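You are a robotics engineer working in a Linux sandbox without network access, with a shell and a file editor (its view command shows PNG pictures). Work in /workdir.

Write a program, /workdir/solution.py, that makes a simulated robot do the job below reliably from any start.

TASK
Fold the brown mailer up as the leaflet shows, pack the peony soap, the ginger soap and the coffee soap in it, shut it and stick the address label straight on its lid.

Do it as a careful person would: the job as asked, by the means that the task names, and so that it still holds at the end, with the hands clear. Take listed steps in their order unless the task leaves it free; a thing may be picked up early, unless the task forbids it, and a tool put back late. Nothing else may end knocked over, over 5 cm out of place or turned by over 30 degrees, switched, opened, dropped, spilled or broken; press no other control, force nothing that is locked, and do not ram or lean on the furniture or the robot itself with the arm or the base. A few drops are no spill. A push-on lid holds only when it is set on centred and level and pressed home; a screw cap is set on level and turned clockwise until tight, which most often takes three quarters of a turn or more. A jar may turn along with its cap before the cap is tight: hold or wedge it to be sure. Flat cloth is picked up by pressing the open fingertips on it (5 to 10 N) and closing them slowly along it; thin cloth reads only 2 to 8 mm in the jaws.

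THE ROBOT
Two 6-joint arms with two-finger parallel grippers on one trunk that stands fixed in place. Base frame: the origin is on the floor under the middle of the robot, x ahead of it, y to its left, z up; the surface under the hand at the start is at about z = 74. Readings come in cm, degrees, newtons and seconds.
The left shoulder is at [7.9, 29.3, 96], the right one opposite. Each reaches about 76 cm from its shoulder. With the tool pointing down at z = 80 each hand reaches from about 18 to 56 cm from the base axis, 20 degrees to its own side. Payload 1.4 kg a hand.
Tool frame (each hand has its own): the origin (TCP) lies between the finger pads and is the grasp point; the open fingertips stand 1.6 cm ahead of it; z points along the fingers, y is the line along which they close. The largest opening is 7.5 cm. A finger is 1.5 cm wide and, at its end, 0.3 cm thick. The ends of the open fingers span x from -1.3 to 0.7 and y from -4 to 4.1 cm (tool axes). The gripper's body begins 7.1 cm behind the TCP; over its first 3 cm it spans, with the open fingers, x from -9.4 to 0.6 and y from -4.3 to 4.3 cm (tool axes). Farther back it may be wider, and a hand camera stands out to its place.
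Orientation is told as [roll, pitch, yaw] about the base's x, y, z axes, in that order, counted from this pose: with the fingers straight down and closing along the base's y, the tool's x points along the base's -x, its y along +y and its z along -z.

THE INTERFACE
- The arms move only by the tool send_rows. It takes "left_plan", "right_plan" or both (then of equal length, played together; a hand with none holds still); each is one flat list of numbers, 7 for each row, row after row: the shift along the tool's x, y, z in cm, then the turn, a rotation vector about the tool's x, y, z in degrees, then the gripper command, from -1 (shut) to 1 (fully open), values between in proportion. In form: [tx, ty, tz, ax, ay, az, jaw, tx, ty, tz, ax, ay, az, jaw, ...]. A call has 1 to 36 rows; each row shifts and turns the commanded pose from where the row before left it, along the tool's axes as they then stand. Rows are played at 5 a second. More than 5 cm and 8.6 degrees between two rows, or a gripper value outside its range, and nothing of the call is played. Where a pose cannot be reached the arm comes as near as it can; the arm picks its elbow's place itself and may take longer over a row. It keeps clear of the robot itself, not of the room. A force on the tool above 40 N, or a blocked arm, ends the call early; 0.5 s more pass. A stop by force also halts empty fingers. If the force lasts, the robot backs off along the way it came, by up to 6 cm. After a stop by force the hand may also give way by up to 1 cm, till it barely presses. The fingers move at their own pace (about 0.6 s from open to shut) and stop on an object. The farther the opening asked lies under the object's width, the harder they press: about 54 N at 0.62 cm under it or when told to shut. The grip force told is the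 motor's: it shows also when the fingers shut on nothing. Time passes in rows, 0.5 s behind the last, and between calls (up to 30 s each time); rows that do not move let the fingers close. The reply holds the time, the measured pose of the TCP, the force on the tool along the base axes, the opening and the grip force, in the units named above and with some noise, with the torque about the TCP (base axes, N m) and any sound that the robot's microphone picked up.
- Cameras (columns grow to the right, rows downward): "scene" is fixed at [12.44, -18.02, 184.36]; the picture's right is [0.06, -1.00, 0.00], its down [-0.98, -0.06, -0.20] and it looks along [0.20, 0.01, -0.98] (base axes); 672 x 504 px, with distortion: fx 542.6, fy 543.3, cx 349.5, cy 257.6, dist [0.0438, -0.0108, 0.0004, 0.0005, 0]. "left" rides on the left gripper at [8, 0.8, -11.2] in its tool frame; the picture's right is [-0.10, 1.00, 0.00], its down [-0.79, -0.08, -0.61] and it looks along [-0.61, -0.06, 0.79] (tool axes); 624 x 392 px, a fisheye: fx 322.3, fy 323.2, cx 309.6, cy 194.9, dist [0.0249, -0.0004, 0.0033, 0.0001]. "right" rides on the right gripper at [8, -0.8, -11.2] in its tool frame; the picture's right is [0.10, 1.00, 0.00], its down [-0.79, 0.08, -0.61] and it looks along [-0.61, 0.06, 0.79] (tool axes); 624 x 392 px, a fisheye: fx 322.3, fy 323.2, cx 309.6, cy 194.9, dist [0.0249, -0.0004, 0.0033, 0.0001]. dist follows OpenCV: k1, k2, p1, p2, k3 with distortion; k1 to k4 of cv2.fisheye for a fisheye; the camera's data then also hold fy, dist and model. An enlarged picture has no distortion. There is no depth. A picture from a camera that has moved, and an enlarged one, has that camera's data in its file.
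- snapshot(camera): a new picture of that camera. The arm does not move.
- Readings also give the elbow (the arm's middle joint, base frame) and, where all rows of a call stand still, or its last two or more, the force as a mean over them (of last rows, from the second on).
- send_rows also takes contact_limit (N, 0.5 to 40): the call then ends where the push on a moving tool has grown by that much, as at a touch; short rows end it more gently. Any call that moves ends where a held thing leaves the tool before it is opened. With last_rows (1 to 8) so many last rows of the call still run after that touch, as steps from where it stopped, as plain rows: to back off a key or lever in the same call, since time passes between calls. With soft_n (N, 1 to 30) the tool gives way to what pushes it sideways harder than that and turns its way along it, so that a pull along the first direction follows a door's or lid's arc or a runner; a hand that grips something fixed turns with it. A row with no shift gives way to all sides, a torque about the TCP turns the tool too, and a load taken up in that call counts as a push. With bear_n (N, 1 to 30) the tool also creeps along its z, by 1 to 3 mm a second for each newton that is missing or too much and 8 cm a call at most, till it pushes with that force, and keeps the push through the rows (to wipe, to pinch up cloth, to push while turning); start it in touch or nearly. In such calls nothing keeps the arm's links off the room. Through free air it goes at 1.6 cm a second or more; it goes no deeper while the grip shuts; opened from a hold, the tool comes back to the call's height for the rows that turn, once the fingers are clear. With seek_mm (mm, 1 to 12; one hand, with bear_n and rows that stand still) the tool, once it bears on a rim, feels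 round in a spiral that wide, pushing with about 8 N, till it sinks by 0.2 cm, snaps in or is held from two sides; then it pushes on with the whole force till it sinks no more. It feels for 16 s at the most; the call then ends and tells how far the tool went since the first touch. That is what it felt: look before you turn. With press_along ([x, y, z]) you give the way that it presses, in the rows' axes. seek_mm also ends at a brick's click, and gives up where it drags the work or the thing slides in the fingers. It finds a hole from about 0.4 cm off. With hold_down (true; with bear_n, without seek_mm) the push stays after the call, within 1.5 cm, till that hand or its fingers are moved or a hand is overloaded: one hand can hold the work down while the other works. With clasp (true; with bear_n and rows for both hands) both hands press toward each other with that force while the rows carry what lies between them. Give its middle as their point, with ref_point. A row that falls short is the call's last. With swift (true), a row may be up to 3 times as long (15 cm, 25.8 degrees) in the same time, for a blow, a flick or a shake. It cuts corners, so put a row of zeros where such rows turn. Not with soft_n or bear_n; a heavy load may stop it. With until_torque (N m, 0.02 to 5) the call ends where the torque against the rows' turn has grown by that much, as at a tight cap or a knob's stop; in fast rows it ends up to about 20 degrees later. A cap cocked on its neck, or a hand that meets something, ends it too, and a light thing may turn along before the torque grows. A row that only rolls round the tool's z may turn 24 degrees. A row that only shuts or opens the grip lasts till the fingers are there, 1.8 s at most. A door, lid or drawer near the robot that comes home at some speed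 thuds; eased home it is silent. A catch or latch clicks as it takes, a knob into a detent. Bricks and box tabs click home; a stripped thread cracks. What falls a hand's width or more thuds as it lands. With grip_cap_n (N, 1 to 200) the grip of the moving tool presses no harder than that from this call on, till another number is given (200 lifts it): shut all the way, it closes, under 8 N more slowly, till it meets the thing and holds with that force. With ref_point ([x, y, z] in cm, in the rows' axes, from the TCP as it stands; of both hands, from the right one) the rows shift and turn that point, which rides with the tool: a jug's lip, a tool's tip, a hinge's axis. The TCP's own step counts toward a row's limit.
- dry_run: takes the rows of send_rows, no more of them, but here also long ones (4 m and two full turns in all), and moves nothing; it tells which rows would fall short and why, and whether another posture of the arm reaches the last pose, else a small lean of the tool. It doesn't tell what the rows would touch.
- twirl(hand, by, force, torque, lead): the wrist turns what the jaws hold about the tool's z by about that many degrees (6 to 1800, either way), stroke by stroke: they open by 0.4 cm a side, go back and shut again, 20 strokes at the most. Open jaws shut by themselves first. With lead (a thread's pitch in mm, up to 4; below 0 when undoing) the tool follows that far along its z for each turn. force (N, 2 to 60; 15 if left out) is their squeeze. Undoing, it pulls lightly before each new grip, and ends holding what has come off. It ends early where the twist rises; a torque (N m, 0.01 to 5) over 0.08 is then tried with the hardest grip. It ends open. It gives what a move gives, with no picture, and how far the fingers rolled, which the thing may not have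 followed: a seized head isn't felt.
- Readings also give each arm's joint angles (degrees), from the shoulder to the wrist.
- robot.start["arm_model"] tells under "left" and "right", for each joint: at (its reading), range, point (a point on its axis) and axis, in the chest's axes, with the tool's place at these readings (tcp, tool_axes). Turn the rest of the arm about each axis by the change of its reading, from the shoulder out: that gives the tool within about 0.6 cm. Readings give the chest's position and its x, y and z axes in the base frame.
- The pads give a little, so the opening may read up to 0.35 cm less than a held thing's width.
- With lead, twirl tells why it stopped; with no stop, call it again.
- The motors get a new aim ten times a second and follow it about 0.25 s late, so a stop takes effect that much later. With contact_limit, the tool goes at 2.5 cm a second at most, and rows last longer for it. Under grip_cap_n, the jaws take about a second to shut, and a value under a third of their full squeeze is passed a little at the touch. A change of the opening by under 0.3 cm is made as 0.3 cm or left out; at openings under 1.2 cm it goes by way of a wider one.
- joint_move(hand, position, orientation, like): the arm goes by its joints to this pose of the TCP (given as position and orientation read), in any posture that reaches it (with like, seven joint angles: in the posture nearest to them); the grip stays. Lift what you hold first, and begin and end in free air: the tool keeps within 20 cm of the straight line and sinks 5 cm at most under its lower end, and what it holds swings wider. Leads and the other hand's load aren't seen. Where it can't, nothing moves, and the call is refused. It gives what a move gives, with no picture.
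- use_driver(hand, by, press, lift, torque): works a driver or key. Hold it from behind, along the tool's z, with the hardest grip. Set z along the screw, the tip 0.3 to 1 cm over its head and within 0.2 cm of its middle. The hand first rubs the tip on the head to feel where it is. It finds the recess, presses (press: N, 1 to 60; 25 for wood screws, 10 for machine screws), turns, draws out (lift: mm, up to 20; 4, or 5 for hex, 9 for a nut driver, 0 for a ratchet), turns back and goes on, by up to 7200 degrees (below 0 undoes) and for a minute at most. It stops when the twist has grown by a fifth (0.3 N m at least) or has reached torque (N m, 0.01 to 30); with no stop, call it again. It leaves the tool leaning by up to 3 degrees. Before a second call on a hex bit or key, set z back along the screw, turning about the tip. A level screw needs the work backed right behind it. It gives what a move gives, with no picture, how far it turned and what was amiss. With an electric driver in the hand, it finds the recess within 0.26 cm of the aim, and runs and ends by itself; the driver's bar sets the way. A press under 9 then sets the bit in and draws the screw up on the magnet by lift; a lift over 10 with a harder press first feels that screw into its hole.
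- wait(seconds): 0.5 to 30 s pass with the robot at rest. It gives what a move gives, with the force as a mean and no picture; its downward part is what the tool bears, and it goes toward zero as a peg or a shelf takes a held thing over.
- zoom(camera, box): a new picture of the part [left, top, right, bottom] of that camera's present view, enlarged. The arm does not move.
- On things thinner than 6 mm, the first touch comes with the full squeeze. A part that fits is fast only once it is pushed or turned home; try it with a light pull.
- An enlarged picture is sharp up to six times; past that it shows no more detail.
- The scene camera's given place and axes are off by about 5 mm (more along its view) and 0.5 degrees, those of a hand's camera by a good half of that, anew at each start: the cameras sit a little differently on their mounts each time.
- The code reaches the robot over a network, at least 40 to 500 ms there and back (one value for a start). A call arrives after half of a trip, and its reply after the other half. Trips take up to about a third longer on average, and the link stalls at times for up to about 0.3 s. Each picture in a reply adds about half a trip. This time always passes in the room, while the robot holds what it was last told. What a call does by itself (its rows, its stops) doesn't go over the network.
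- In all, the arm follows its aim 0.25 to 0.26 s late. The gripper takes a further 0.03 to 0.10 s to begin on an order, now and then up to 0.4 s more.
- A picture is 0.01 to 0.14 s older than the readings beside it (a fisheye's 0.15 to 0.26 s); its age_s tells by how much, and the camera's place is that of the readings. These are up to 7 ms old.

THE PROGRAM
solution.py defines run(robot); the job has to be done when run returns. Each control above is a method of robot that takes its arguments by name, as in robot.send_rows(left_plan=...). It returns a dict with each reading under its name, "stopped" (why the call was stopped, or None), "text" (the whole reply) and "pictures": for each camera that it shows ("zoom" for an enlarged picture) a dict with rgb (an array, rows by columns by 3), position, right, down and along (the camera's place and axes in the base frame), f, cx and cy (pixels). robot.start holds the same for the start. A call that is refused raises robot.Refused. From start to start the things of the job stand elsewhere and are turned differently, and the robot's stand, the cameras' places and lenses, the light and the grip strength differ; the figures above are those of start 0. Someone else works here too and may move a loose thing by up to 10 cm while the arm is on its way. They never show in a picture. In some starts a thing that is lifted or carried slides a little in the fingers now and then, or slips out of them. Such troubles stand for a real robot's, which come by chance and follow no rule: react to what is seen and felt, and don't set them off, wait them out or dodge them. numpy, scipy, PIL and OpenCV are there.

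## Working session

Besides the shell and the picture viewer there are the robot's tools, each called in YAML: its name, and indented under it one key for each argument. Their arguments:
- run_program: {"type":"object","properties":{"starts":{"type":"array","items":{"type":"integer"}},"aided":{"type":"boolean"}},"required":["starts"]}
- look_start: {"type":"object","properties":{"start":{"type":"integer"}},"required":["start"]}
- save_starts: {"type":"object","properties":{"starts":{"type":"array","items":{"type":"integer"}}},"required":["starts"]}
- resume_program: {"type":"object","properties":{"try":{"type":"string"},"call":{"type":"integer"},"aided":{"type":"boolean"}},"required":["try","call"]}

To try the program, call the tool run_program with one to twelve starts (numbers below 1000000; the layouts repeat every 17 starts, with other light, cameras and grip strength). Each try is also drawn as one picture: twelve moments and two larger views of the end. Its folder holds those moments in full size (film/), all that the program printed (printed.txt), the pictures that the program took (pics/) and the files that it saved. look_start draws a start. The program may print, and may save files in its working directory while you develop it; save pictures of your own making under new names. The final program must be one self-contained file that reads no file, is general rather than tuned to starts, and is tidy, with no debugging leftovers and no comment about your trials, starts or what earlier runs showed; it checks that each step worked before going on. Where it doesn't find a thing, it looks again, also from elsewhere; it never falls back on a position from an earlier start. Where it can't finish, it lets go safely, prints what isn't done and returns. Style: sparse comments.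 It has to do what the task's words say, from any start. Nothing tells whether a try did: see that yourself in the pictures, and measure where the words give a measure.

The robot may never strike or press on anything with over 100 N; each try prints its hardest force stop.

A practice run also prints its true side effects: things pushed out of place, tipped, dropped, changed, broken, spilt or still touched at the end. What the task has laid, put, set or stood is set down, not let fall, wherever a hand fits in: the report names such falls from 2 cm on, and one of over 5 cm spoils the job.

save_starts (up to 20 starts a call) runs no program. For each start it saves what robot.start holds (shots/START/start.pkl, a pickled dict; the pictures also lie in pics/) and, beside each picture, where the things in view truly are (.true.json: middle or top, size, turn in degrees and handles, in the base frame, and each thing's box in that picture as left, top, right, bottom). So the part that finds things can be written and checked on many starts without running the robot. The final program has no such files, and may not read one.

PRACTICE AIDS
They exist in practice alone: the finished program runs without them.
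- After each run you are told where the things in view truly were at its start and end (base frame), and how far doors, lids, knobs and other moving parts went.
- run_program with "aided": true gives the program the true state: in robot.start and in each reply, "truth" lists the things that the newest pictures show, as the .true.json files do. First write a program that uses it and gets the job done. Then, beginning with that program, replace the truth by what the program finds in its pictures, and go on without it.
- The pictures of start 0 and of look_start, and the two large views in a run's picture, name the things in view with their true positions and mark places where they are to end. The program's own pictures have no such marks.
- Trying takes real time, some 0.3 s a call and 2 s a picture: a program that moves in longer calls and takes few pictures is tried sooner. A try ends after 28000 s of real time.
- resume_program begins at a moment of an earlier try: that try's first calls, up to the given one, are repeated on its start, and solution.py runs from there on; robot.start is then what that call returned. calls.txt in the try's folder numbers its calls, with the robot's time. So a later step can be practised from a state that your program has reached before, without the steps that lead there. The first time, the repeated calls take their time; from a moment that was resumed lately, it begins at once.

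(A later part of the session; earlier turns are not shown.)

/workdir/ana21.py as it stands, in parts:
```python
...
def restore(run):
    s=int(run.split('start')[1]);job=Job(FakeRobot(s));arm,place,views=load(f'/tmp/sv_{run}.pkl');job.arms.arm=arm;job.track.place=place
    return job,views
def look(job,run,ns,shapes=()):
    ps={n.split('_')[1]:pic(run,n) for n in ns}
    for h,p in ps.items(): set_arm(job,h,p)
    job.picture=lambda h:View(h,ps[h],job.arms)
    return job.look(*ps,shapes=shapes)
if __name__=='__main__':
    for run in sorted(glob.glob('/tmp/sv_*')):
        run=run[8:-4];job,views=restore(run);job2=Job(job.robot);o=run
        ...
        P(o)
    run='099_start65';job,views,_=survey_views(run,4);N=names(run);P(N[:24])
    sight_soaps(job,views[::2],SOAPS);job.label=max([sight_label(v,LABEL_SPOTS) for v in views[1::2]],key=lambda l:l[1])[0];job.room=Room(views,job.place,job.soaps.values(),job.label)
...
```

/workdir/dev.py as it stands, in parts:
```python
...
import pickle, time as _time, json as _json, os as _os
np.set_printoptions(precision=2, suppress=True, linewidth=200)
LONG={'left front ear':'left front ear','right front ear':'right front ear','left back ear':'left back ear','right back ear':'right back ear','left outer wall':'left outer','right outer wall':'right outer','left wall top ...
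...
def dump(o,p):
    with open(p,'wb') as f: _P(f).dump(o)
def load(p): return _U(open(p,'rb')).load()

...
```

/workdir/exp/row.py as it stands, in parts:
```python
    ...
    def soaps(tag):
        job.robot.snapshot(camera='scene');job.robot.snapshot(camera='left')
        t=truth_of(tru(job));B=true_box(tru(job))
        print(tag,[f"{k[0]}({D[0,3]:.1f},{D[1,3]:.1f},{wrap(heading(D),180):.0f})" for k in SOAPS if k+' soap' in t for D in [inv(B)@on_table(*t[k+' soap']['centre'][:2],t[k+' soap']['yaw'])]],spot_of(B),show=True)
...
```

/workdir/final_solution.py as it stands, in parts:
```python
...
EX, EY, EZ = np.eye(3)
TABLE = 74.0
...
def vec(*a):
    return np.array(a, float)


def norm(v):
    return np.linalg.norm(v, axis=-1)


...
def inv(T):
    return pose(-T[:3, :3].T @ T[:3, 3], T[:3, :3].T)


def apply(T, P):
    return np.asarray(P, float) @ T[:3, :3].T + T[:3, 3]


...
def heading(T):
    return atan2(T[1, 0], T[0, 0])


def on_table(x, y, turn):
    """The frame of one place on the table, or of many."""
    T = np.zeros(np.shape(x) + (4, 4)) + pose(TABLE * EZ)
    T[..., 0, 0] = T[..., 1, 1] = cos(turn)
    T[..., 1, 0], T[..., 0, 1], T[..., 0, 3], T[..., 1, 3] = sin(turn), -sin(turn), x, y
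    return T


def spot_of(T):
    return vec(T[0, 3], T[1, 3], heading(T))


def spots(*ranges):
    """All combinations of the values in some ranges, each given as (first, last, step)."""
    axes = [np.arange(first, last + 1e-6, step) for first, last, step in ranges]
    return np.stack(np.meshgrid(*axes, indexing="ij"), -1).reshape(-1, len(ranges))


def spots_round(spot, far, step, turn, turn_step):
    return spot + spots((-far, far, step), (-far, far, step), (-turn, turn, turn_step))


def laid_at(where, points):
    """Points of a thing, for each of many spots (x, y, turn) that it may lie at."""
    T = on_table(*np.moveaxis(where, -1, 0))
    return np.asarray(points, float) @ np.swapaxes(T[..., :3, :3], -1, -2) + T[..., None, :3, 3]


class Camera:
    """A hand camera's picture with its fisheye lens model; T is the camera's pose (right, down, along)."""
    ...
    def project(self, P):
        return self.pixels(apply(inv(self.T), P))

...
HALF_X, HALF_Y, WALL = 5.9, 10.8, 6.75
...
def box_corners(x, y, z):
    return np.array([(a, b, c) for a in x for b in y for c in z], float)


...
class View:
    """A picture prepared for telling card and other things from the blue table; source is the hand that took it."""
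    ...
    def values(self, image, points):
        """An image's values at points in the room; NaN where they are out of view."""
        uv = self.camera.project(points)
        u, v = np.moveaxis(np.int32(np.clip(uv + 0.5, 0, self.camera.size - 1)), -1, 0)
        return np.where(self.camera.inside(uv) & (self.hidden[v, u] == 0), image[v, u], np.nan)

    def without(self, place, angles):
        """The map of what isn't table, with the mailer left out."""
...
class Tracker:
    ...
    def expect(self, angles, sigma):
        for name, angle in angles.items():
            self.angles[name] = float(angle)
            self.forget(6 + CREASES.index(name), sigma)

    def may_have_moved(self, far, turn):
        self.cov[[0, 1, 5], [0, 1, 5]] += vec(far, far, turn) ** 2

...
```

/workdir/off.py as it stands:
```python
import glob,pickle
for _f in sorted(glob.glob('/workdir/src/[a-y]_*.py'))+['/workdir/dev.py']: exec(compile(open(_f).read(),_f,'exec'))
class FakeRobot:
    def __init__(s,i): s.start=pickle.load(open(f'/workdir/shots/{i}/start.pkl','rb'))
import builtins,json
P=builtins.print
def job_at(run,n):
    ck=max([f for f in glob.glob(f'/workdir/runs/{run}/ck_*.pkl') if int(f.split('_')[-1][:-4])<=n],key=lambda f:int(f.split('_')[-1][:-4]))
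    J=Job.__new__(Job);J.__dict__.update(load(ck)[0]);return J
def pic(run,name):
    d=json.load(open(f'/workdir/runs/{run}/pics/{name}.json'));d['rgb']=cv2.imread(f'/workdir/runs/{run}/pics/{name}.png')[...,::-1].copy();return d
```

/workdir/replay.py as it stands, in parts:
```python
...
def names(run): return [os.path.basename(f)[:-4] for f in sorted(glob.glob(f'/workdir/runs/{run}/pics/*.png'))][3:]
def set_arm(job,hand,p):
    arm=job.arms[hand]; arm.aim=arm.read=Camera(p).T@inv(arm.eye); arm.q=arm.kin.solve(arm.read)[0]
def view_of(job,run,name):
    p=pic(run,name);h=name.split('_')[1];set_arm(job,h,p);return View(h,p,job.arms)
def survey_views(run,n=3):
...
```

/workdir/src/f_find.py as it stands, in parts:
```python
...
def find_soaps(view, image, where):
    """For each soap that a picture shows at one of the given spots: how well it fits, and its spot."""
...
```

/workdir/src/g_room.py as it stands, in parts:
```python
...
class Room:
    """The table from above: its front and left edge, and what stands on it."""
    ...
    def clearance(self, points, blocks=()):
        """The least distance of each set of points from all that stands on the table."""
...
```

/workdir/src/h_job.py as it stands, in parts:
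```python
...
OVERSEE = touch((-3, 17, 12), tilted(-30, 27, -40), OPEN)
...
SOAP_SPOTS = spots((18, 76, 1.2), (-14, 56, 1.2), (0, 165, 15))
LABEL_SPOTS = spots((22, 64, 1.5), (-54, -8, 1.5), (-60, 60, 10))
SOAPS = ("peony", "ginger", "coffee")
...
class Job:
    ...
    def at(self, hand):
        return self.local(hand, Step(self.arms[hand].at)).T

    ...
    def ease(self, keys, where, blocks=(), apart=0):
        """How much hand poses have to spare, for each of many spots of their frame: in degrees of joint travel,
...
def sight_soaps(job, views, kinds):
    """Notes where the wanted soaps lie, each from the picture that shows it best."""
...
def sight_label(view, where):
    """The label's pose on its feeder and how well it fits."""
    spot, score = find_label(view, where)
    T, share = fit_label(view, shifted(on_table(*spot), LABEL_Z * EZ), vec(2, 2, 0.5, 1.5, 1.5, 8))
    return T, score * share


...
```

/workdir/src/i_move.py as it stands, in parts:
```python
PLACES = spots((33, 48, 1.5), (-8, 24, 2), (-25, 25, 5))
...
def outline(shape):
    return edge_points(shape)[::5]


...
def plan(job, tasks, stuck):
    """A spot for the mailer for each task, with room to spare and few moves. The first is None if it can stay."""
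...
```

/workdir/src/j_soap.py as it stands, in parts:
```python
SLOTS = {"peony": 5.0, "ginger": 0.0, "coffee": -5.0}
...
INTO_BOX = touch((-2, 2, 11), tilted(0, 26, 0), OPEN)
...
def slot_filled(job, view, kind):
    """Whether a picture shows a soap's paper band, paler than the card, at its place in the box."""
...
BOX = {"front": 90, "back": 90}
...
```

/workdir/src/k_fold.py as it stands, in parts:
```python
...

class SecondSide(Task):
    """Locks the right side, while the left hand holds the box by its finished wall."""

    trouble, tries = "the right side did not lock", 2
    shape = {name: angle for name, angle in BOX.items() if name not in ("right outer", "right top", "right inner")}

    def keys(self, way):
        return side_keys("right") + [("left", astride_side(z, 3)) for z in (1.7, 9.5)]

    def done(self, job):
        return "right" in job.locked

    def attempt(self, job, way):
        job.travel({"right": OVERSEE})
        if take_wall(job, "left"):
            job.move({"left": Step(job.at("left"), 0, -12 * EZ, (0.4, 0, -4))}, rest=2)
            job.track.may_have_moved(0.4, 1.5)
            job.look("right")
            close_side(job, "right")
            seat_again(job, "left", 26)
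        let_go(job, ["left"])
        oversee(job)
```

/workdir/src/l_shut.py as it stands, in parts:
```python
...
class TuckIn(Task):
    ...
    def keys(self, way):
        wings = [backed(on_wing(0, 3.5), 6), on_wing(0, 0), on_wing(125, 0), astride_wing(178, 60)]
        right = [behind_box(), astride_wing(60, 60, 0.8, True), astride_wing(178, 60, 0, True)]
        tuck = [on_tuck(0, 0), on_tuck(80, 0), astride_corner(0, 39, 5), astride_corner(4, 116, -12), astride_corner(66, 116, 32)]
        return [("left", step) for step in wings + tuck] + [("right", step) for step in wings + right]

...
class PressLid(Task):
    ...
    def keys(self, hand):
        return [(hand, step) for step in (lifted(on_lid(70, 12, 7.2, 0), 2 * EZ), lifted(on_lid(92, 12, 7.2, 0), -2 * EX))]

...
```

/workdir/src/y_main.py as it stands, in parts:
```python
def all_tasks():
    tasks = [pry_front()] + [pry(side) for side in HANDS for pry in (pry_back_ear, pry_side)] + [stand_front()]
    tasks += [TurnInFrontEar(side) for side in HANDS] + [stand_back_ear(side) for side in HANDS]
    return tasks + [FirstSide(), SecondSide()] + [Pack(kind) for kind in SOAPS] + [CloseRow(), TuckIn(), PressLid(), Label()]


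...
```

View /tmp/b.png

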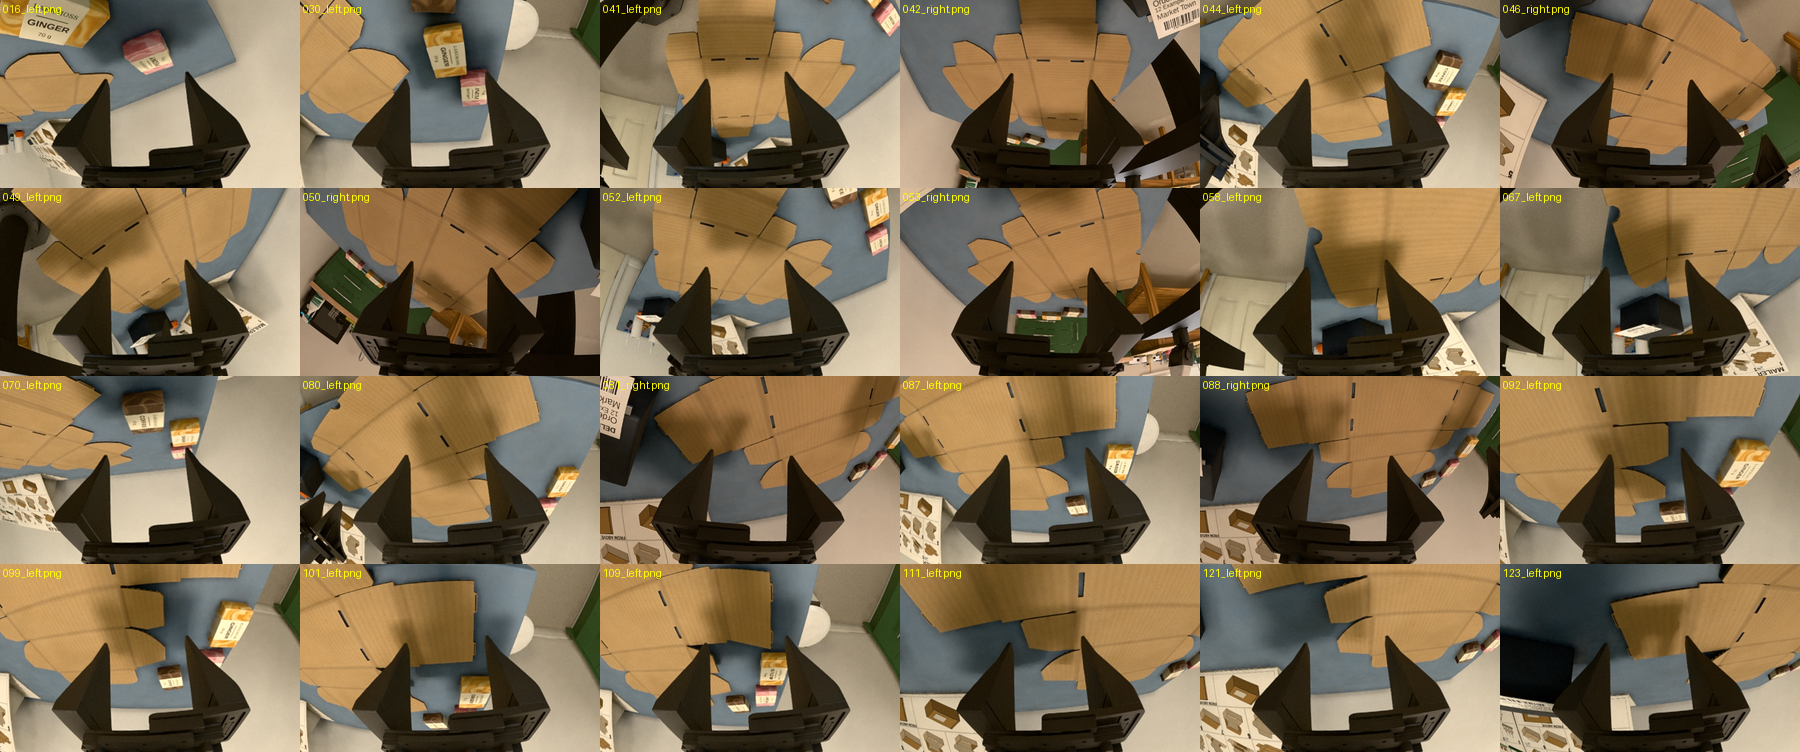

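```bash
cd /workdir && cat > ana22.py <<'EOF'
from ana21 import *
run='099_start65';job,views,_=survey_views(run,3)
sight_soaps(job,views[::2],SOAPS);job.label=max([sight_label(v,LABEL_SPOTS) for v in views[1::2]],key=lambda l:l[1])[0];job.room=Room(views,job.place,job.soaps.values(),job.label)
tasks=all_tasks();t=time.time();pl,mv=plan(job,tasks,set());P('plan',time.time()-t,np.unique(pl,axis=0).round(1).tolist())
for ns in (['041_left','042_right'],['044_left','046_right'],['049_left','050_right'],['052_left','053_right']): look(job,run,ns)
P(spot_of(job.place),job.arms['left'].error[:6],job.arms['right'].error[:6])
job.locked=['left'];job.soaps={'peony':vec(60,40,0),'ginger':vec(51,42,0),'coffee':vec(56,33,0)}
k=[type(t).__name__ for t in tasks].index('SecondSide')
for first in (k,k+5):
  rest=tasks[first:]
  if first>k: job.locked=['left','right'];job.soaps={'x':vec(90,90,0)}
  job.track.place=on_table(43,7.8,1)
  for it in range(3):
    t=time.time();pl,mv=plan(job,rest,set());P(type(rest[0]).__name__,'from',spot_of(job.place),'->',pl[0],mv,round(time.time()-t,1))
    i=np.argmin(norm(PLACES-pl[0]));P('   mapped',[round(t.mapped[i],1) for t in rest],'fresh',[round(t.ease(job,PLACES[i:i+1]).max(),1) for t in rest])
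    job.track.place=on_table(*(pl[0]+(0.1,0.1,0.3)))
EOF
time python3 ana22.py
```

```text
plan 12.191164255142212 [[42.0, 6.0, -5.0], [42.0, 8.0, -15.0], [42.0, 8.0, 0.0], [43.5, 18.0, 0.0], [46.5, 9.2, 23.8], [46.5, 16.0, -25.0]]Traceback (most recent call last):
  File "/workdir/ana22.py", line 5, in <module>
    for ns in (['041_left','042_right'],['044_left','046_right'],['049_left','050_right'],['052_left','053_right']): look(job,run,ns)
                                                                                                                     ~~~~^^^^^^^^^^^^
  File "/workdir/ana21.py", line 10, in look
    return job.look(*ps,shapes=shapes)
           ~~~~~~~~^^^^^^^^^^^^^^^^^^^
  File "/workdir/src/h_job.py", line 113, in look
    S(self, 'seek %.2f %.2f' % (near, scores.max()), [])
    ^
NameError: name 'S' is not defined

real	0m19.657s
user	0m19.970s
sys	0m0.881s
```

```bash
cd /workdir && cat >> off.py <<'EOF'
import off as _o
_o.S=S=lambda *a,**k:None
_o.ckpt=ckpt=lambda *a,**k:None
EOF
time python3 ana22.py
```

```text
plan 12.009758949279785 [[42.0, 6.0, -5.0], [42.0, 8.0, -15.0], [42.0, 8.0, 0.0], [43.5, 18.0, 0.0], [46.5, 9.2, 23.8], [46.5, 16.0, -25.0]]
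[46.47  9.36 23.81] [ 0.3  -0.57  1.78  1.22  0.64 -0.7 ] [ 0.54  0.05  1.17 -2.11 -1.62  2.51]
SecondSide from [43.   7.8  1. ] -> [ 45.  20. -20.] True 3.2
   mapped [np.float64(5.9), np.float64(7.6), np.float64(7.6), np.float64(7.6), np.float64(7.6), np.float64(-119.4), np.float64(7.6), np.float64(-93.5)] fresh [np.float64(5.9), np.float64(7.6), np.float64(7.6), np.float64(7.6), np.float64(7.6), np.float64(-119.4), np.float64(7.6), np.float64(-93.5)]
SecondSide from [ 45.1  20.1 -19.7] -> [ 45.  20. -20.] True 3.1
   mapped [np.float64(5.9), np.float64(7.6), np.float64(7.6), np.float64(7.6), np.float64(7.6), np.float64(-119.4), np.float64(7.6), np.float64(-93.5)] fresh [np.float64(5.9), np.float64(7.6), np.float64(7.6), np.float64(7.6), np.float64(7.6), np.float64(-119.4), np.float64(7.6), np.float64(-93.5)]
SecondSide from [ 45.1  20.1 -19.7] -> [ 45.  20. -20.] True 3.2
   mapped [np.float64(5.9), np.float64(7.6), np.float64(7.6), np.float64(7.6), np.float64(7.6), np.float64(-119.4), np.float64(7.6), np.float64(-93.5)] fresh [np.float64(5.9), np.float64(7.6), np.float64(7.6), np.float64(7.6), np.float64(7.6), np.float64(-119.4), np.float64(7.6), np.float64(-93.5)]
TuckIn from [43.   7.8  1. ] -> [42.  6. -5.] True 0.4
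   mapped [np.float64(-3.8), np.float64(4.1), np.float64(4.1)] fresh [np.float64(-3.7), np.float64(4.1), np.float64(4.1)]
TuckIn from [42.1  6.1 -4.7] -> [42.  6. -5.] True 0.4
   mapped [np.float64(-3.8), np.float64(4.1), np.float64(4.1)] fresh [np.float64(-3.7), np.float64(4.1), np.float64(4.1)]
TuckIn from [42.1  6.1 -4.7] -> [42.  6. -5.] True 0.4
   mapped [np.float64(-3.8), np.float64(4.1), np.float64(4.1)] fresh [np.float64(-3.7), np.float64(4.1), np.float64(4.1)]
real	0m32.591s
user	0m32.129s
sys	0m1.661s
```

```bash
cd /workdir && cat > ana23.py <<'EOF'
exec(open('ana22.py').read().split("k=[type")[0])
k=[type(t).__name__ for t in tasks].index('SecondSide')
for t,c in ((tasks[k],vec(45,20,-20)),(tasks[k],vec(43.5,18,0)),(tasks[k+5],vec(42,6,-5)),(tasks[k+5],vec(42,8,0)),(tasks[k+7],vec(42,6,-5)),(tasks[k+7],vec(42,8,0))):
    W=c+np.array([(0,0,0),(.1,.1,.3),(-.1,-.1,-.3),(.5,0,0),(-.5,0,0),(0,.5,0),(0,-.5,0),(0,0,2),(0,0,-2),(1,0,0),(1,2,1)])
    P(type(t).__name__,c,t.ease(job,W).max(axis=0).round(1),'room',job.room.clearance(laid_at(W,outline(t.shape))).round(1))
    P('    each alone',np.array([t.ease(job,w[None]).max() for w in W]).round(1))
t=tasks[k+5];W=vec(42,6,-5)[None]
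for way in t.ways:
    P([(h,round(job.ease([(h,s)],W)[0],1)) for h,s in t.keys(way)],job.ease(t.keys(way),W,apart=t.apart))
P(job.room.front,job.room.left,spot_of(job.label))
EOF
time python3 ana23.py; sed -n '/^class TuckIn/,/def attempt/p' src/l_shut.py; sed -n '/^class SecondSide/,/def attempt/p' src/k_fold.py
```

```text
plan 12.370638608932495 [[42.0, 6.0, -5.0], [42.0, 8.0, -15.0], [42.0, 8.0, 0.0], [43.5, 18.0, 0.0], [46.5, 9.2, 23.8], [46.5, 16.0, -25.0]]
[46.47  9.36 23.81] [ 0.3  -0.57  1.78  1.22  0.64 -0.7 ] [ 0.54  0.05  1.17 -2.11 -1.62  2.51]
SecondSide [ 45.  20. -20.] [5.9 4.8 5.6 3.8 4.6 5.  4.5 0.  2.3 1.7 4.2] room [9.  8.9 9.  8.7 9.  9.  8.5 8.4 9.  8.5 9. ]
    each alone [5.9 4.8 5.6 3.8 4.6 5.  4.5 0.  2.3 1.7 4.2]
SecondSide [43.5 18.   0. ] [-14.1 -15.  -13.2 -16.2 -12.9 -12.9 -15.5 -14.  -13.9 -14.9  -8.9] room [5.5 5.5 5.4 5.4 5.6 6.  5.  5.4 5.5 5.4 7.4]
    each alone [-14.1 -15.  -13.2 -16.2 -12.9 -12.9 -15.5 -14.  -13.9 -14.9  -8.9]
TuckIn [42.  6. -5.] [ -3.7  -6.2  -3.6  -8.5  -3.5  -5.1  -2.3 -12.2  -6.1 -13.3 -23.6] room [5.2 5.4 5.1 5.5 5.  5.7 4.8 5.6 4.9 5.8 7.6]
    each alone [ -3.7  -6.2  -3.6  -8.5  -3.5  -5.1  -2.3 -12.2  -6.1 -13.3 -23.6]
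TuckIn [42.  8.  0.] [-31.2 -33.8 -28.6 -36.  -26.4 -32.9 -29.6 -39.7 -22.6 -40.8 -51.8] room [7.9 8.1 7.8 8.2 7.7 8.4 7.5 8.3 7.6 8.4 9. ]
    each alone [-31.2 -33.8 -28.6 -36.  -26.4 -32.9 -29.6 -39.7 -22.6 -40.8 -51.8]
Label [42.  6. -5.] [4.1 5.  3.2 5.  1.1 4.1 4.1 5.  2.  5.  4.8] room [7.  7.1 6.8 7.  6.9 7.5 6.5 7.1 6.8 7.1 9. ]
    each alone [4.1 5.  3.2 5.  1.1 4.1 4.1 5.  2.  5.  4.8]
Label [42.  8.  0.] [  9.6   9.4   8.7   7.4   6.6   7.4   9.6   7.4   7.4   3.9 -10.2] room [9.  9.  9.  9.  9.  9.  8.8 9.  9.  9.  9. ]
    each alone [  9.6   9.4   8.7   7.4   6.6   7.4   9.6   7.4   7.4   3.9 -10.2]
[('left', np.float64(2.4)), ('left', np.float64(14.0)), ('left', np.float64(14.0)), ('left', np.float64(14.0)), ('left', np.float64(14.0)), ('left', np.float64(10.6)), ('left', np.float64(14.0)), ('left', np.float64(12.5)), ('left', np.float64(14.0)), ('right', np.float64(14.0)), ('right', np.float64(14.0)), ('right', np.float64(14.0)), ('right', np.float64(13.6)), ('right', np.float64(-3.7)), ('right', np.float64(8.4)), ('right', np.float64(-3.2))] [-3.65]
34.5 46.5 [ 43.76 -18.86 -32.75]
class TuckIn(Task):
    """Folds the wings and the tuck flap and brings the lid down."""

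    shape, trouble, tries, apart = BOX, "the lid is not tucked in", 3, 0

    def keys(self, way):
        wings = [backed(on_wing(0, 3.5), 6), on_wing(0, 0), on_wing(125, 0), astride_wing(178, 60)]
        right = [behind_box(), astride_wing(60, 60, 0.8, True), astride_wing(178, 60, 0, True)]
        tuck = [on_tuck(0, 0), on_tuck(80, 0), astride_corner(0, 39, 5), astride_corner(4, 116, -12), astride_corner(66, 116, 32)]
        return [("left", step) for step in wings + tuck] + [("right", step) for step in wings + right]

    def done(self, job):
        return job.angles["lid"] > TUCKED

    def attempt(self, job, way):
class SecondSide(Task):
    """Locks the right side, while the left hand holds the box by its finished wall."""

    trouble, tries = "the right side did not lock", 2
    shape = {name: angle for name, angle in BOX.items() if name not in ("right outer", "right top", "right inner")}

    def keys(self, way):
        return side_keys("right") + [("left", astride_side(z, 3)) for z in (1.7, 9.5)]

    def done(self, job):
        return "right" in job.locked

    def attempt(self, job, way):
real	0m25.462s
user	0m25.786s
sys	0m0.995s
```

```bash
cd /workdir && cat > ana24.py <<'EOF'
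from ana21 import *
run='099_start67';job,views,_=survey_views(run,4);N=names(run)
sight_soaps(job,views[::2],SOAPS);job.label=max([sight_label(v,LABEL_SPOTS) for v in views[1::2]],key=lambda l:l[1])[0];job.room=Room(views,job.place,job.soaps.values(),job.label)
P(job.soaps,job.room.front,job.room.left,N[:30])
job.track.place=on_table(38.1,0.5,-2);job.track.expect(dict(BOX,lid=0,tuck=0),3);job.track.may_have_moved(1,3)
for ns in (['324_left','325_right'],['338_left','339_right']): look(job,run,ns);P(spot_of(job.place))
dump((job.arms.arm,job.place,job.angles,job.room),'/tmp/j67.pkl')
ims=[];spot=vec(24.8,36.3,98)
for n in ('343_left','346_left','351_left','354_left','358_left'):
    v=view_of(job,run,n);im=v.without(job.place,job.angles)
    f=find_soaps(v,im,SOAP_SPOTS if n[:3] in('346','354') else spots_round(spot,13.2,1.2,90,15));P(n,{k:(round(a,2),b.round(1)) for k,(a,b) in f.items()})
    rgb=v.camera.rgb.copy()
    for s,c in [(spot,(0,255,0))]+[(f[k][1],(255,0,0)) for k in f]:
        cv2.polylines(rgb,[np.int32(v.camera.project(laid_at(s,box_corners((-3.8,3.8),(-2.3,2.3),(2,))[[0,1,3,2]])))],True,c,1)
    cv2.polylines(rgb,[np.int32(v.camera.project(np.array([(job.room.front,y,74) for y in np.linspace(25,job.room.left,20)]+[(x,job.room.left,74) for x in np.linspace(job.room.front,50,20)])))],False,(255,255,0),1)
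    ims.append(np.hstack([rgb,np.uint8(np.dstack([127+127*im]*3))])[:220])
cv2.imwrite('/tmp/a.png',np.vstack(ims)[...,::-1])
EOF
time python3 ana24.py
```

```text
{'peony': array([24.25, 37.92, 96.2 ]), 'ginger': array([33.82, 36.96, 74.33]), 'coffee': array([53.36, 26.71, 56.87])} 20.5 41.5 ['003_left', '004_right', '007_left', '008_right', '010_left', '011_right', '015_left', '016_right', '020_left', '034_left', '045_left', '046_right', '054_left', '055_right', '058_left', '059_right', '061_left', '062_right', '065_left', '066_right', '068_left', '069_right', '073_left', '082_left', '085_left', '093_left', '096_left', '103_left', '106_left', '115_left']
[38.28 14.66 18.02]
[38.79  0.02  1.47]
343_left {'peony': (np.float32(0.78), array([24.5, 36.3, 98. ]))}
346_left {'coffee': (np.float32(0.86), array([53.9, 26.2,  0.8])), 'peony': (np.float32(0.56), array([24.9, 36.2, 96.1]))}
351_left {'peony': (np.float32(0.74), array([24.5, 36.4, 98. ]))}
354_left {'coffee': (np.float32(0.85), array([53.8, 26.3,  0.8])), 'peony': (np.float32(0.56), array([24.9, 36.2, 96.1]))}
358_left {'peony': (np.float32(0.76), array([24.6, 36.2, 98. ]))}
real	0m11.952s
user	0m12.439s
sys	0m0.458s
```

View /tmp/a.png

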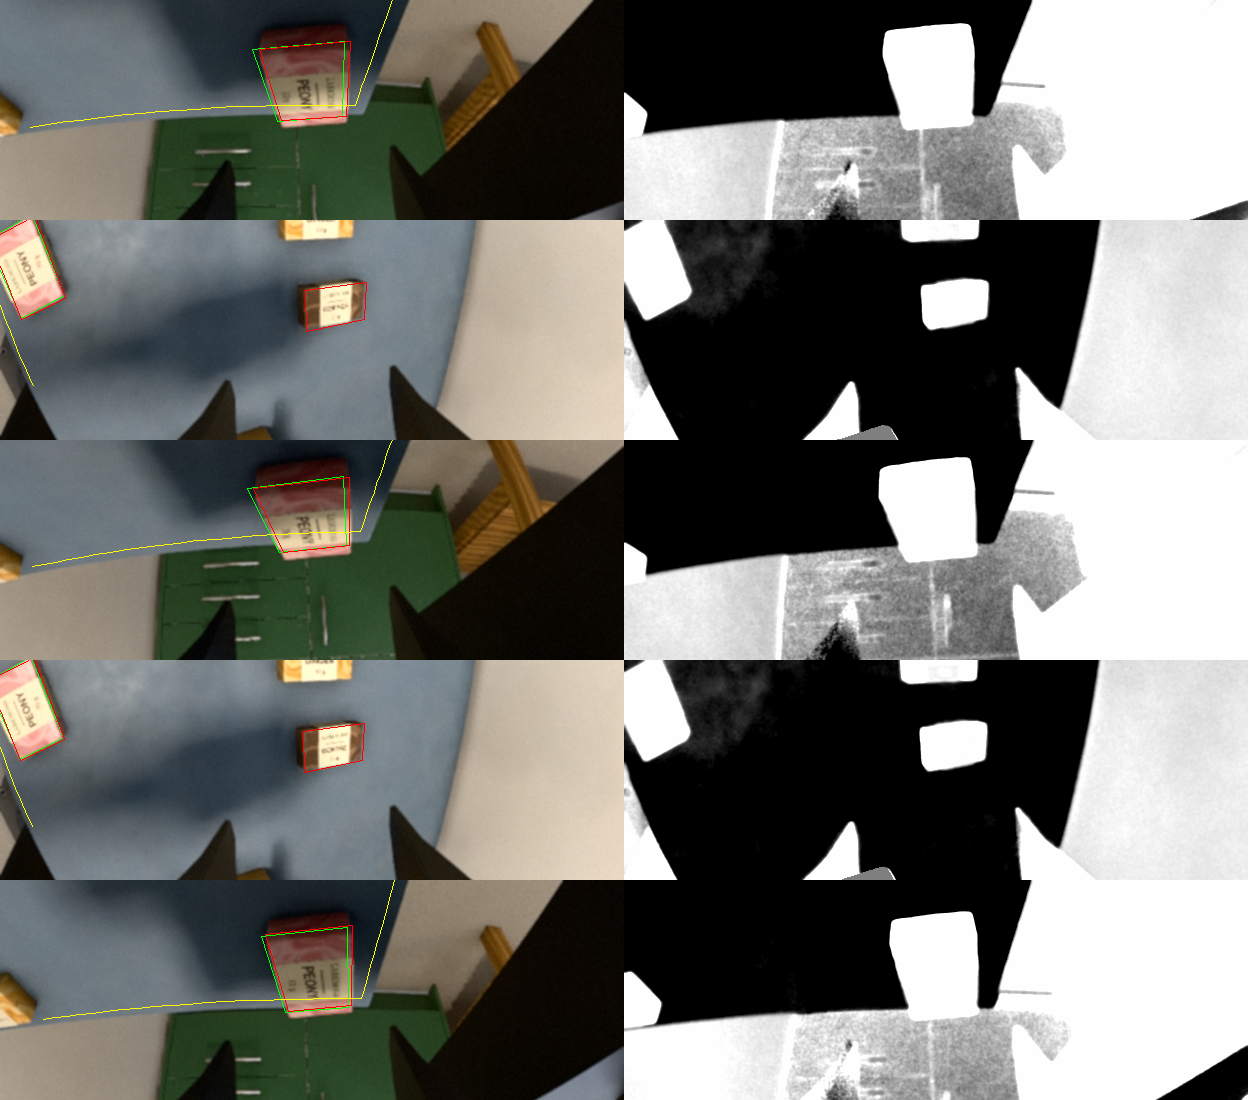

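```bash
cd /workdir && cat > ana25.py <<'EOF'
from ana21 import *
import multiprocessing as mp
def one(run):
    job,views=restore(run);out=[]
    for n in [n for n in names(run)[-50:] if 'left' in n]:
        p=pic(run,n);set_arm(job,'left',p);B=job.arms['left'].at@inv(INTO_BOX.T)
        if B[2,2]>0.995 and abs(B[2,3]-TABLE)<1.5 and abs(heading(B))<30 and B[1,3]<24:
            job.track.place=on_table(*spot_of(B));job.track.expect(dict(BOX,lid=0,tuck=0),2);job.track.may_have_moved(.5,2)
            try: look(job,run,[n])
            except Lost: continue
            v=job.views[0];g=spots((-4,5,.1),(-9,9,.1),(2.3,2.3,1))
            top=np.dstack([v.values(v.camera.rgb[...,c].astype(float),apply(job.place,g)).reshape(91,181) for c in range(3)])
            out.append((run,n,v,job.place.copy(),np.uint8(np.nan_to_num(top))[::-1,::-1]))
    return out
with mp.Pool(2) as p: R=sum(p.map(one,[r[8:-4] for r in sorted(glob.glob('/tmp/sv_*')) if '72' not in r]),[])
dump(R,'/tmp/slots.pkl') if 0 else None
import types
M=np.zeros((91*((len(R)+7)//8),181*8,3),np.uint8);D=[]
for i,(run,n,v,place,top) in enumerate(R):
    j=types.SimpleNamespace(place=place);top=np.ascontiguousarray(top)
    cv2.putText(top,run[9:]+' '+''.join('X' if slot_filled(j,v,k) else '-' for k in SOAPS),(2,88),0,.4,(255,255,0));M[i//8*91:i//8*91+91,i%8*181:i%8*181+181]=top
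    D.append((run,n,v.camera.rgb,v.camera.T,v.hidden,place))
pickle.dump(D,open('/tmp/slots.pkl','wb'))
cv2.imwrite('/tmp/a.png',M[...,::-1]);P(len(R))
EOF
sed -i 's/^with mp.Pool(2) as p: R=sum(p.map(one,\(.*\)),\[\])$/R=sum(map(one,\1),[])/' ana25.py; time python3 ana25.py
```

```text
110
real	0m45.821s
user	0m40.625s
sys	0m2.772s
```

View /tmp/a.png

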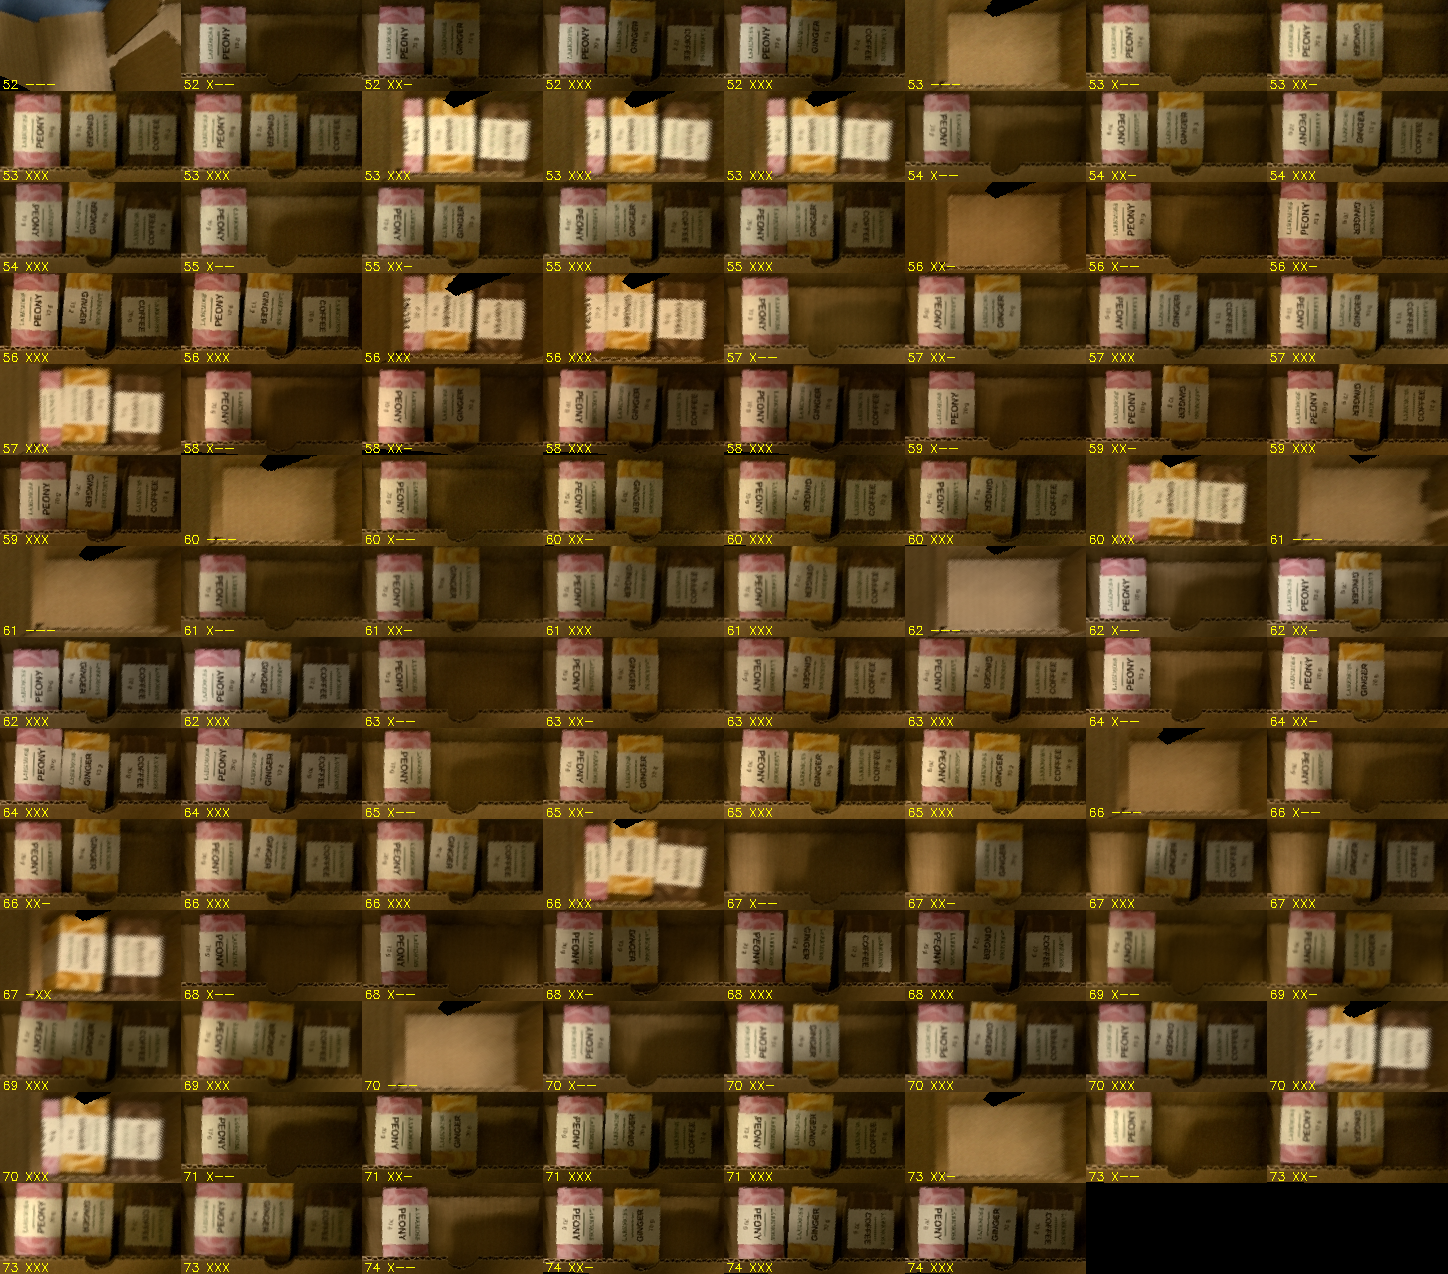

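```bash
cd /workdir && cat > ana26.py <<'EOF'
from off import *
D=pickle.load(open('/tmp/slots.pkl','rb'));rows=[]
for run,n,rgb,T,hidden,place in D:
    v=View.__new__(View);v.camera=Camera(pic(run,n));v.camera.T=T;v.hidden=hidden
    eye=apply(inv(place),T[:3,3])
    if abs(eye[1]-2)>4: continue
    sm=cv2.GaussianBlur(rgb.astype(np.float32),(0,0),.8);light=np.log(sm.sum(axis=2)+40)
    o=[]
    for kind in SOAPS:
        band=apply(place,spots((-0.7,2.3,0.3),(-1.8,1.8,0.3),(2.3,2.3,1))+SLOTS[kind]*EY)
        r=cv2.GaussianBlur(rgb.astype(np.float32),(0,0),1.5)+15;w=apply(place,spots((HALF_X,HALF_X,1),(-8,8,1),(3,6,1)))
        b,wl=(v.values(np.log(r[...,0]/r[...,2]),p) for p in (band,w))
        ink=v.values(cv2.morphologyEx(cv2.GaussianBlur(light,(0,0),.8),cv2.MORPH_BLACKHAT,np.ones((9,9))),band)
        o.append((np.mean(b<np.nanmedian(wl)-.25)>.3 and not('67' in run and kind=='peony'),np.nanpercentile(ink,80),kind,run,n,np.nanmedian(wl)-np.nanpercentile(b,30)))
    rows+=o
for kind in SOAPS:
    for f in (True,False):
        x=sorted([r[1] for r in rows if r[0]==f and r[2]==kind]);c=sorted([r[5] for r in rows if r[0]==f and r[2]==kind])
        if x: P(kind,f,len(x),'ink',np.round(x[:4],3),np.round(x[-4:],3),'pale',np.round(c[:3],2),np.round(c[-3:],2))
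EOF
sed -i 's/^np.set_printoptions(precision=2/np.set_printoptions(precision=3/' dev.py; time python3 ana26.py
```

```text
peony True 85 ink [0.075 0.09  0.092 0.092] [0.192 0.206 0.22  0.222] pale [0.59 0.59 0.62] [0.91 0.91 0.92]
peony False 4 ink [0.006 0.007 0.018 0.018] [0.006 0.007 0.018 0.018] pale [0.27 0.28 0.29] [0.28 0.29 0.29]
ginger True 66 ink [0.07  0.084 0.099 0.101] [0.183 0.184 0.188 0.207] pale [0.36 0.37 0.41] [0.81 0.83 0.84]
ginger False 23 ink [0.004 0.007 0.008 0.009] [0.026 0.029 0.029 0.031] pale [-0.35 -0.29 -0.26] [0.06 0.08 0.09]
coffee True 44 ink [0.09  0.103 0.105 0.12 ] [0.196 0.196 0.203 0.206] pale [0.25 0.28 0.33] [0.72 0.72 0.72]
coffee False 45 ink [0.012 0.014 0.014 0.014] [0.037 0.039 0.04  0.044] pale [-0.44 -0.38 -0.37] [0.06 0.07 0.15]
real	0m3.264s
user	0m3.180s
sys	0m0.220s
```

```bash
cd /workdir && cat > ana27.py <<'EOF'
from ana21 import *
run='099_start65';job,views,_=survey_views(run,3);N=names(run)
for ns in (['041_left','042_right'],['044_left','046_right'],['049_left','050_right'],['052_left','053_right']): look(job,run,ns)
def pairs(a,b):
    S_=[n for n in N if a<=int(n[:3])<=b];return [(x,y) for x,y in zip(S_,S_[1:]) if 'left' in x and 'right' in y and int(y[:3])-int(x[:3])<=2]
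half={**{k:90 for k in SecondSide.shape},'right outer':5,'right top':0,'right inner':0,'lid':0,'tuck':0}
for (a,b),ang,guess in (((321,526),half,(45,20,-20)),((663,812),dict(BOX,lid=0,tuck=0),(42,6,-5))):
    job.track.expect(ang,4)
    for ns in pairs(a,b):
        set_arm(job,'left',pic(run,ns[0]));B=job.arms['left'].at@inv(OVERSEE.T)
        job.track.place=on_table(*spot_of(B));job.track.may_have_moved(1,3);look(job,run,ns);P(ns[0],'by hand',spot_of(B).round(1),'seen',spot_of(job.place).round(1))
EOF
time python3 ana27.py; sed -n '/^def seat_again/,/^$/p' src/k_fold.py; python3 mont.py /tmp/b.png 6 300 $(ls runs/099_start68/pics/*.png | tail -36 | head -18) $(ls runs/099_start65/pics/*.png | tail -12)
```

```text
321_left by hand [ 44.4   7.  -21. ] seen [ 45.3   6.8 -20.4]
334_left by hand [ 47.   16.6 -24.5] seen [ 47.   16.6 -24.2]
348_left by hand [ 47.   16.4 -24.3] seen [ 47.   16.5 -24.2]
362_left by hand [ 46.9  16.6 -24.4] seen [ 47.   16.5 -24.1]
376_left by hand [ 47.   16.6 -23.9] seen [ 47.3  16.6 -22.7]
389_left by hand [ 47.   16.5 -24.4] seen [ 47.   16.5 -24.5]
403_left by hand [ 46.9  16.5 -24.1] seen [ 47.1  16.6 -24.4]
417_left by hand [ 47.   16.4 -24.1] seen [ 47.4  16.4 -23.1]
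430_left by hand [ 47.   16.6 -24.2] seen [ 47.3  16.3 -23.8]
444_left by hand [ 47.1  16.5 -24.6] seen [ 47.1  16.4 -24.6]
458_left by hand [ 46.7  16.3 -24.1] seen [ 46.9  16.3 -24.8]
471_left by hand [ 46.6  16.2 -24.5] seen [ 46.9  16.3 -24.2]
485_left by hand [ 47.   16.3 -24.1] seen [ 47.1  16.3 -23.8]
498_left by hand [ 47.1  16.4 -24.3] seen [ 47.   16.2 -24.3]
512_left by hand [ 46.9  16.1 -24.4] seen [ 47.1  16.1 -24. ]
525_left by hand [ 46.6  16.2 -25.3] seen [ 46.8  16.  -25.2]
663_left by hand [42.5  6.  -4.3] seen [42.3  6.1 -4.1]
676_left by hand [42.3  6.1 -4.4] seen [42.5  6.1 -3.9]
689_left by hand [42.5  6.1 -4.6] seen [42.3  6.1 -4.6]
703_left by hand [42.3  6.2 -4.5] seen [42.3  6.2 -4.2]
716_left by hand [42.4  5.9 -4.9] seen [42.3  6.2 -4.6]
729_left by hand [42.4  6.2 -4.5] seen [42.5  6.2 -4.1]
742_left by hand [42.5  6.1 -4.4] seen [42.5  6.1 -4.4]
756_left by hand [42.6  6.1 -4.5] seen [42.4  6.1 -4.2]
769_left by hand [42.6  6.1 -4.3] seen [42.6  6.  -3.6]
782_left by hand [42.6  6.  -4.6] seen [42.5  5.9 -4.3]
796_left by hand [42.6  6.  -4.6] seen [42.5  5.8 -4.4]
809_left by hand [42.4  5.6 -5.4] seen [42.3  5.7 -5.5]
811_left by hand [42.5  5.6 -5.3] seen [42.3  5.7 -5.5]
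def seat_again(job, hand, press):
    """Presses down a locked side that the hand has been holding, as the pinch tends to lift its top."""
    job.move({hand: [Step(job.at(hand), 0), astride_side(2.6, 1.4), astride_side(2.0, 1.4, 3)]}, speed=5)
    press_top(job, hand, press)
    job.move({hand: astride_side(1.7, 1.35, 3)}, rest=1)

real	0m26.186s
user	0m25.517s
sys	0m0.991s
```

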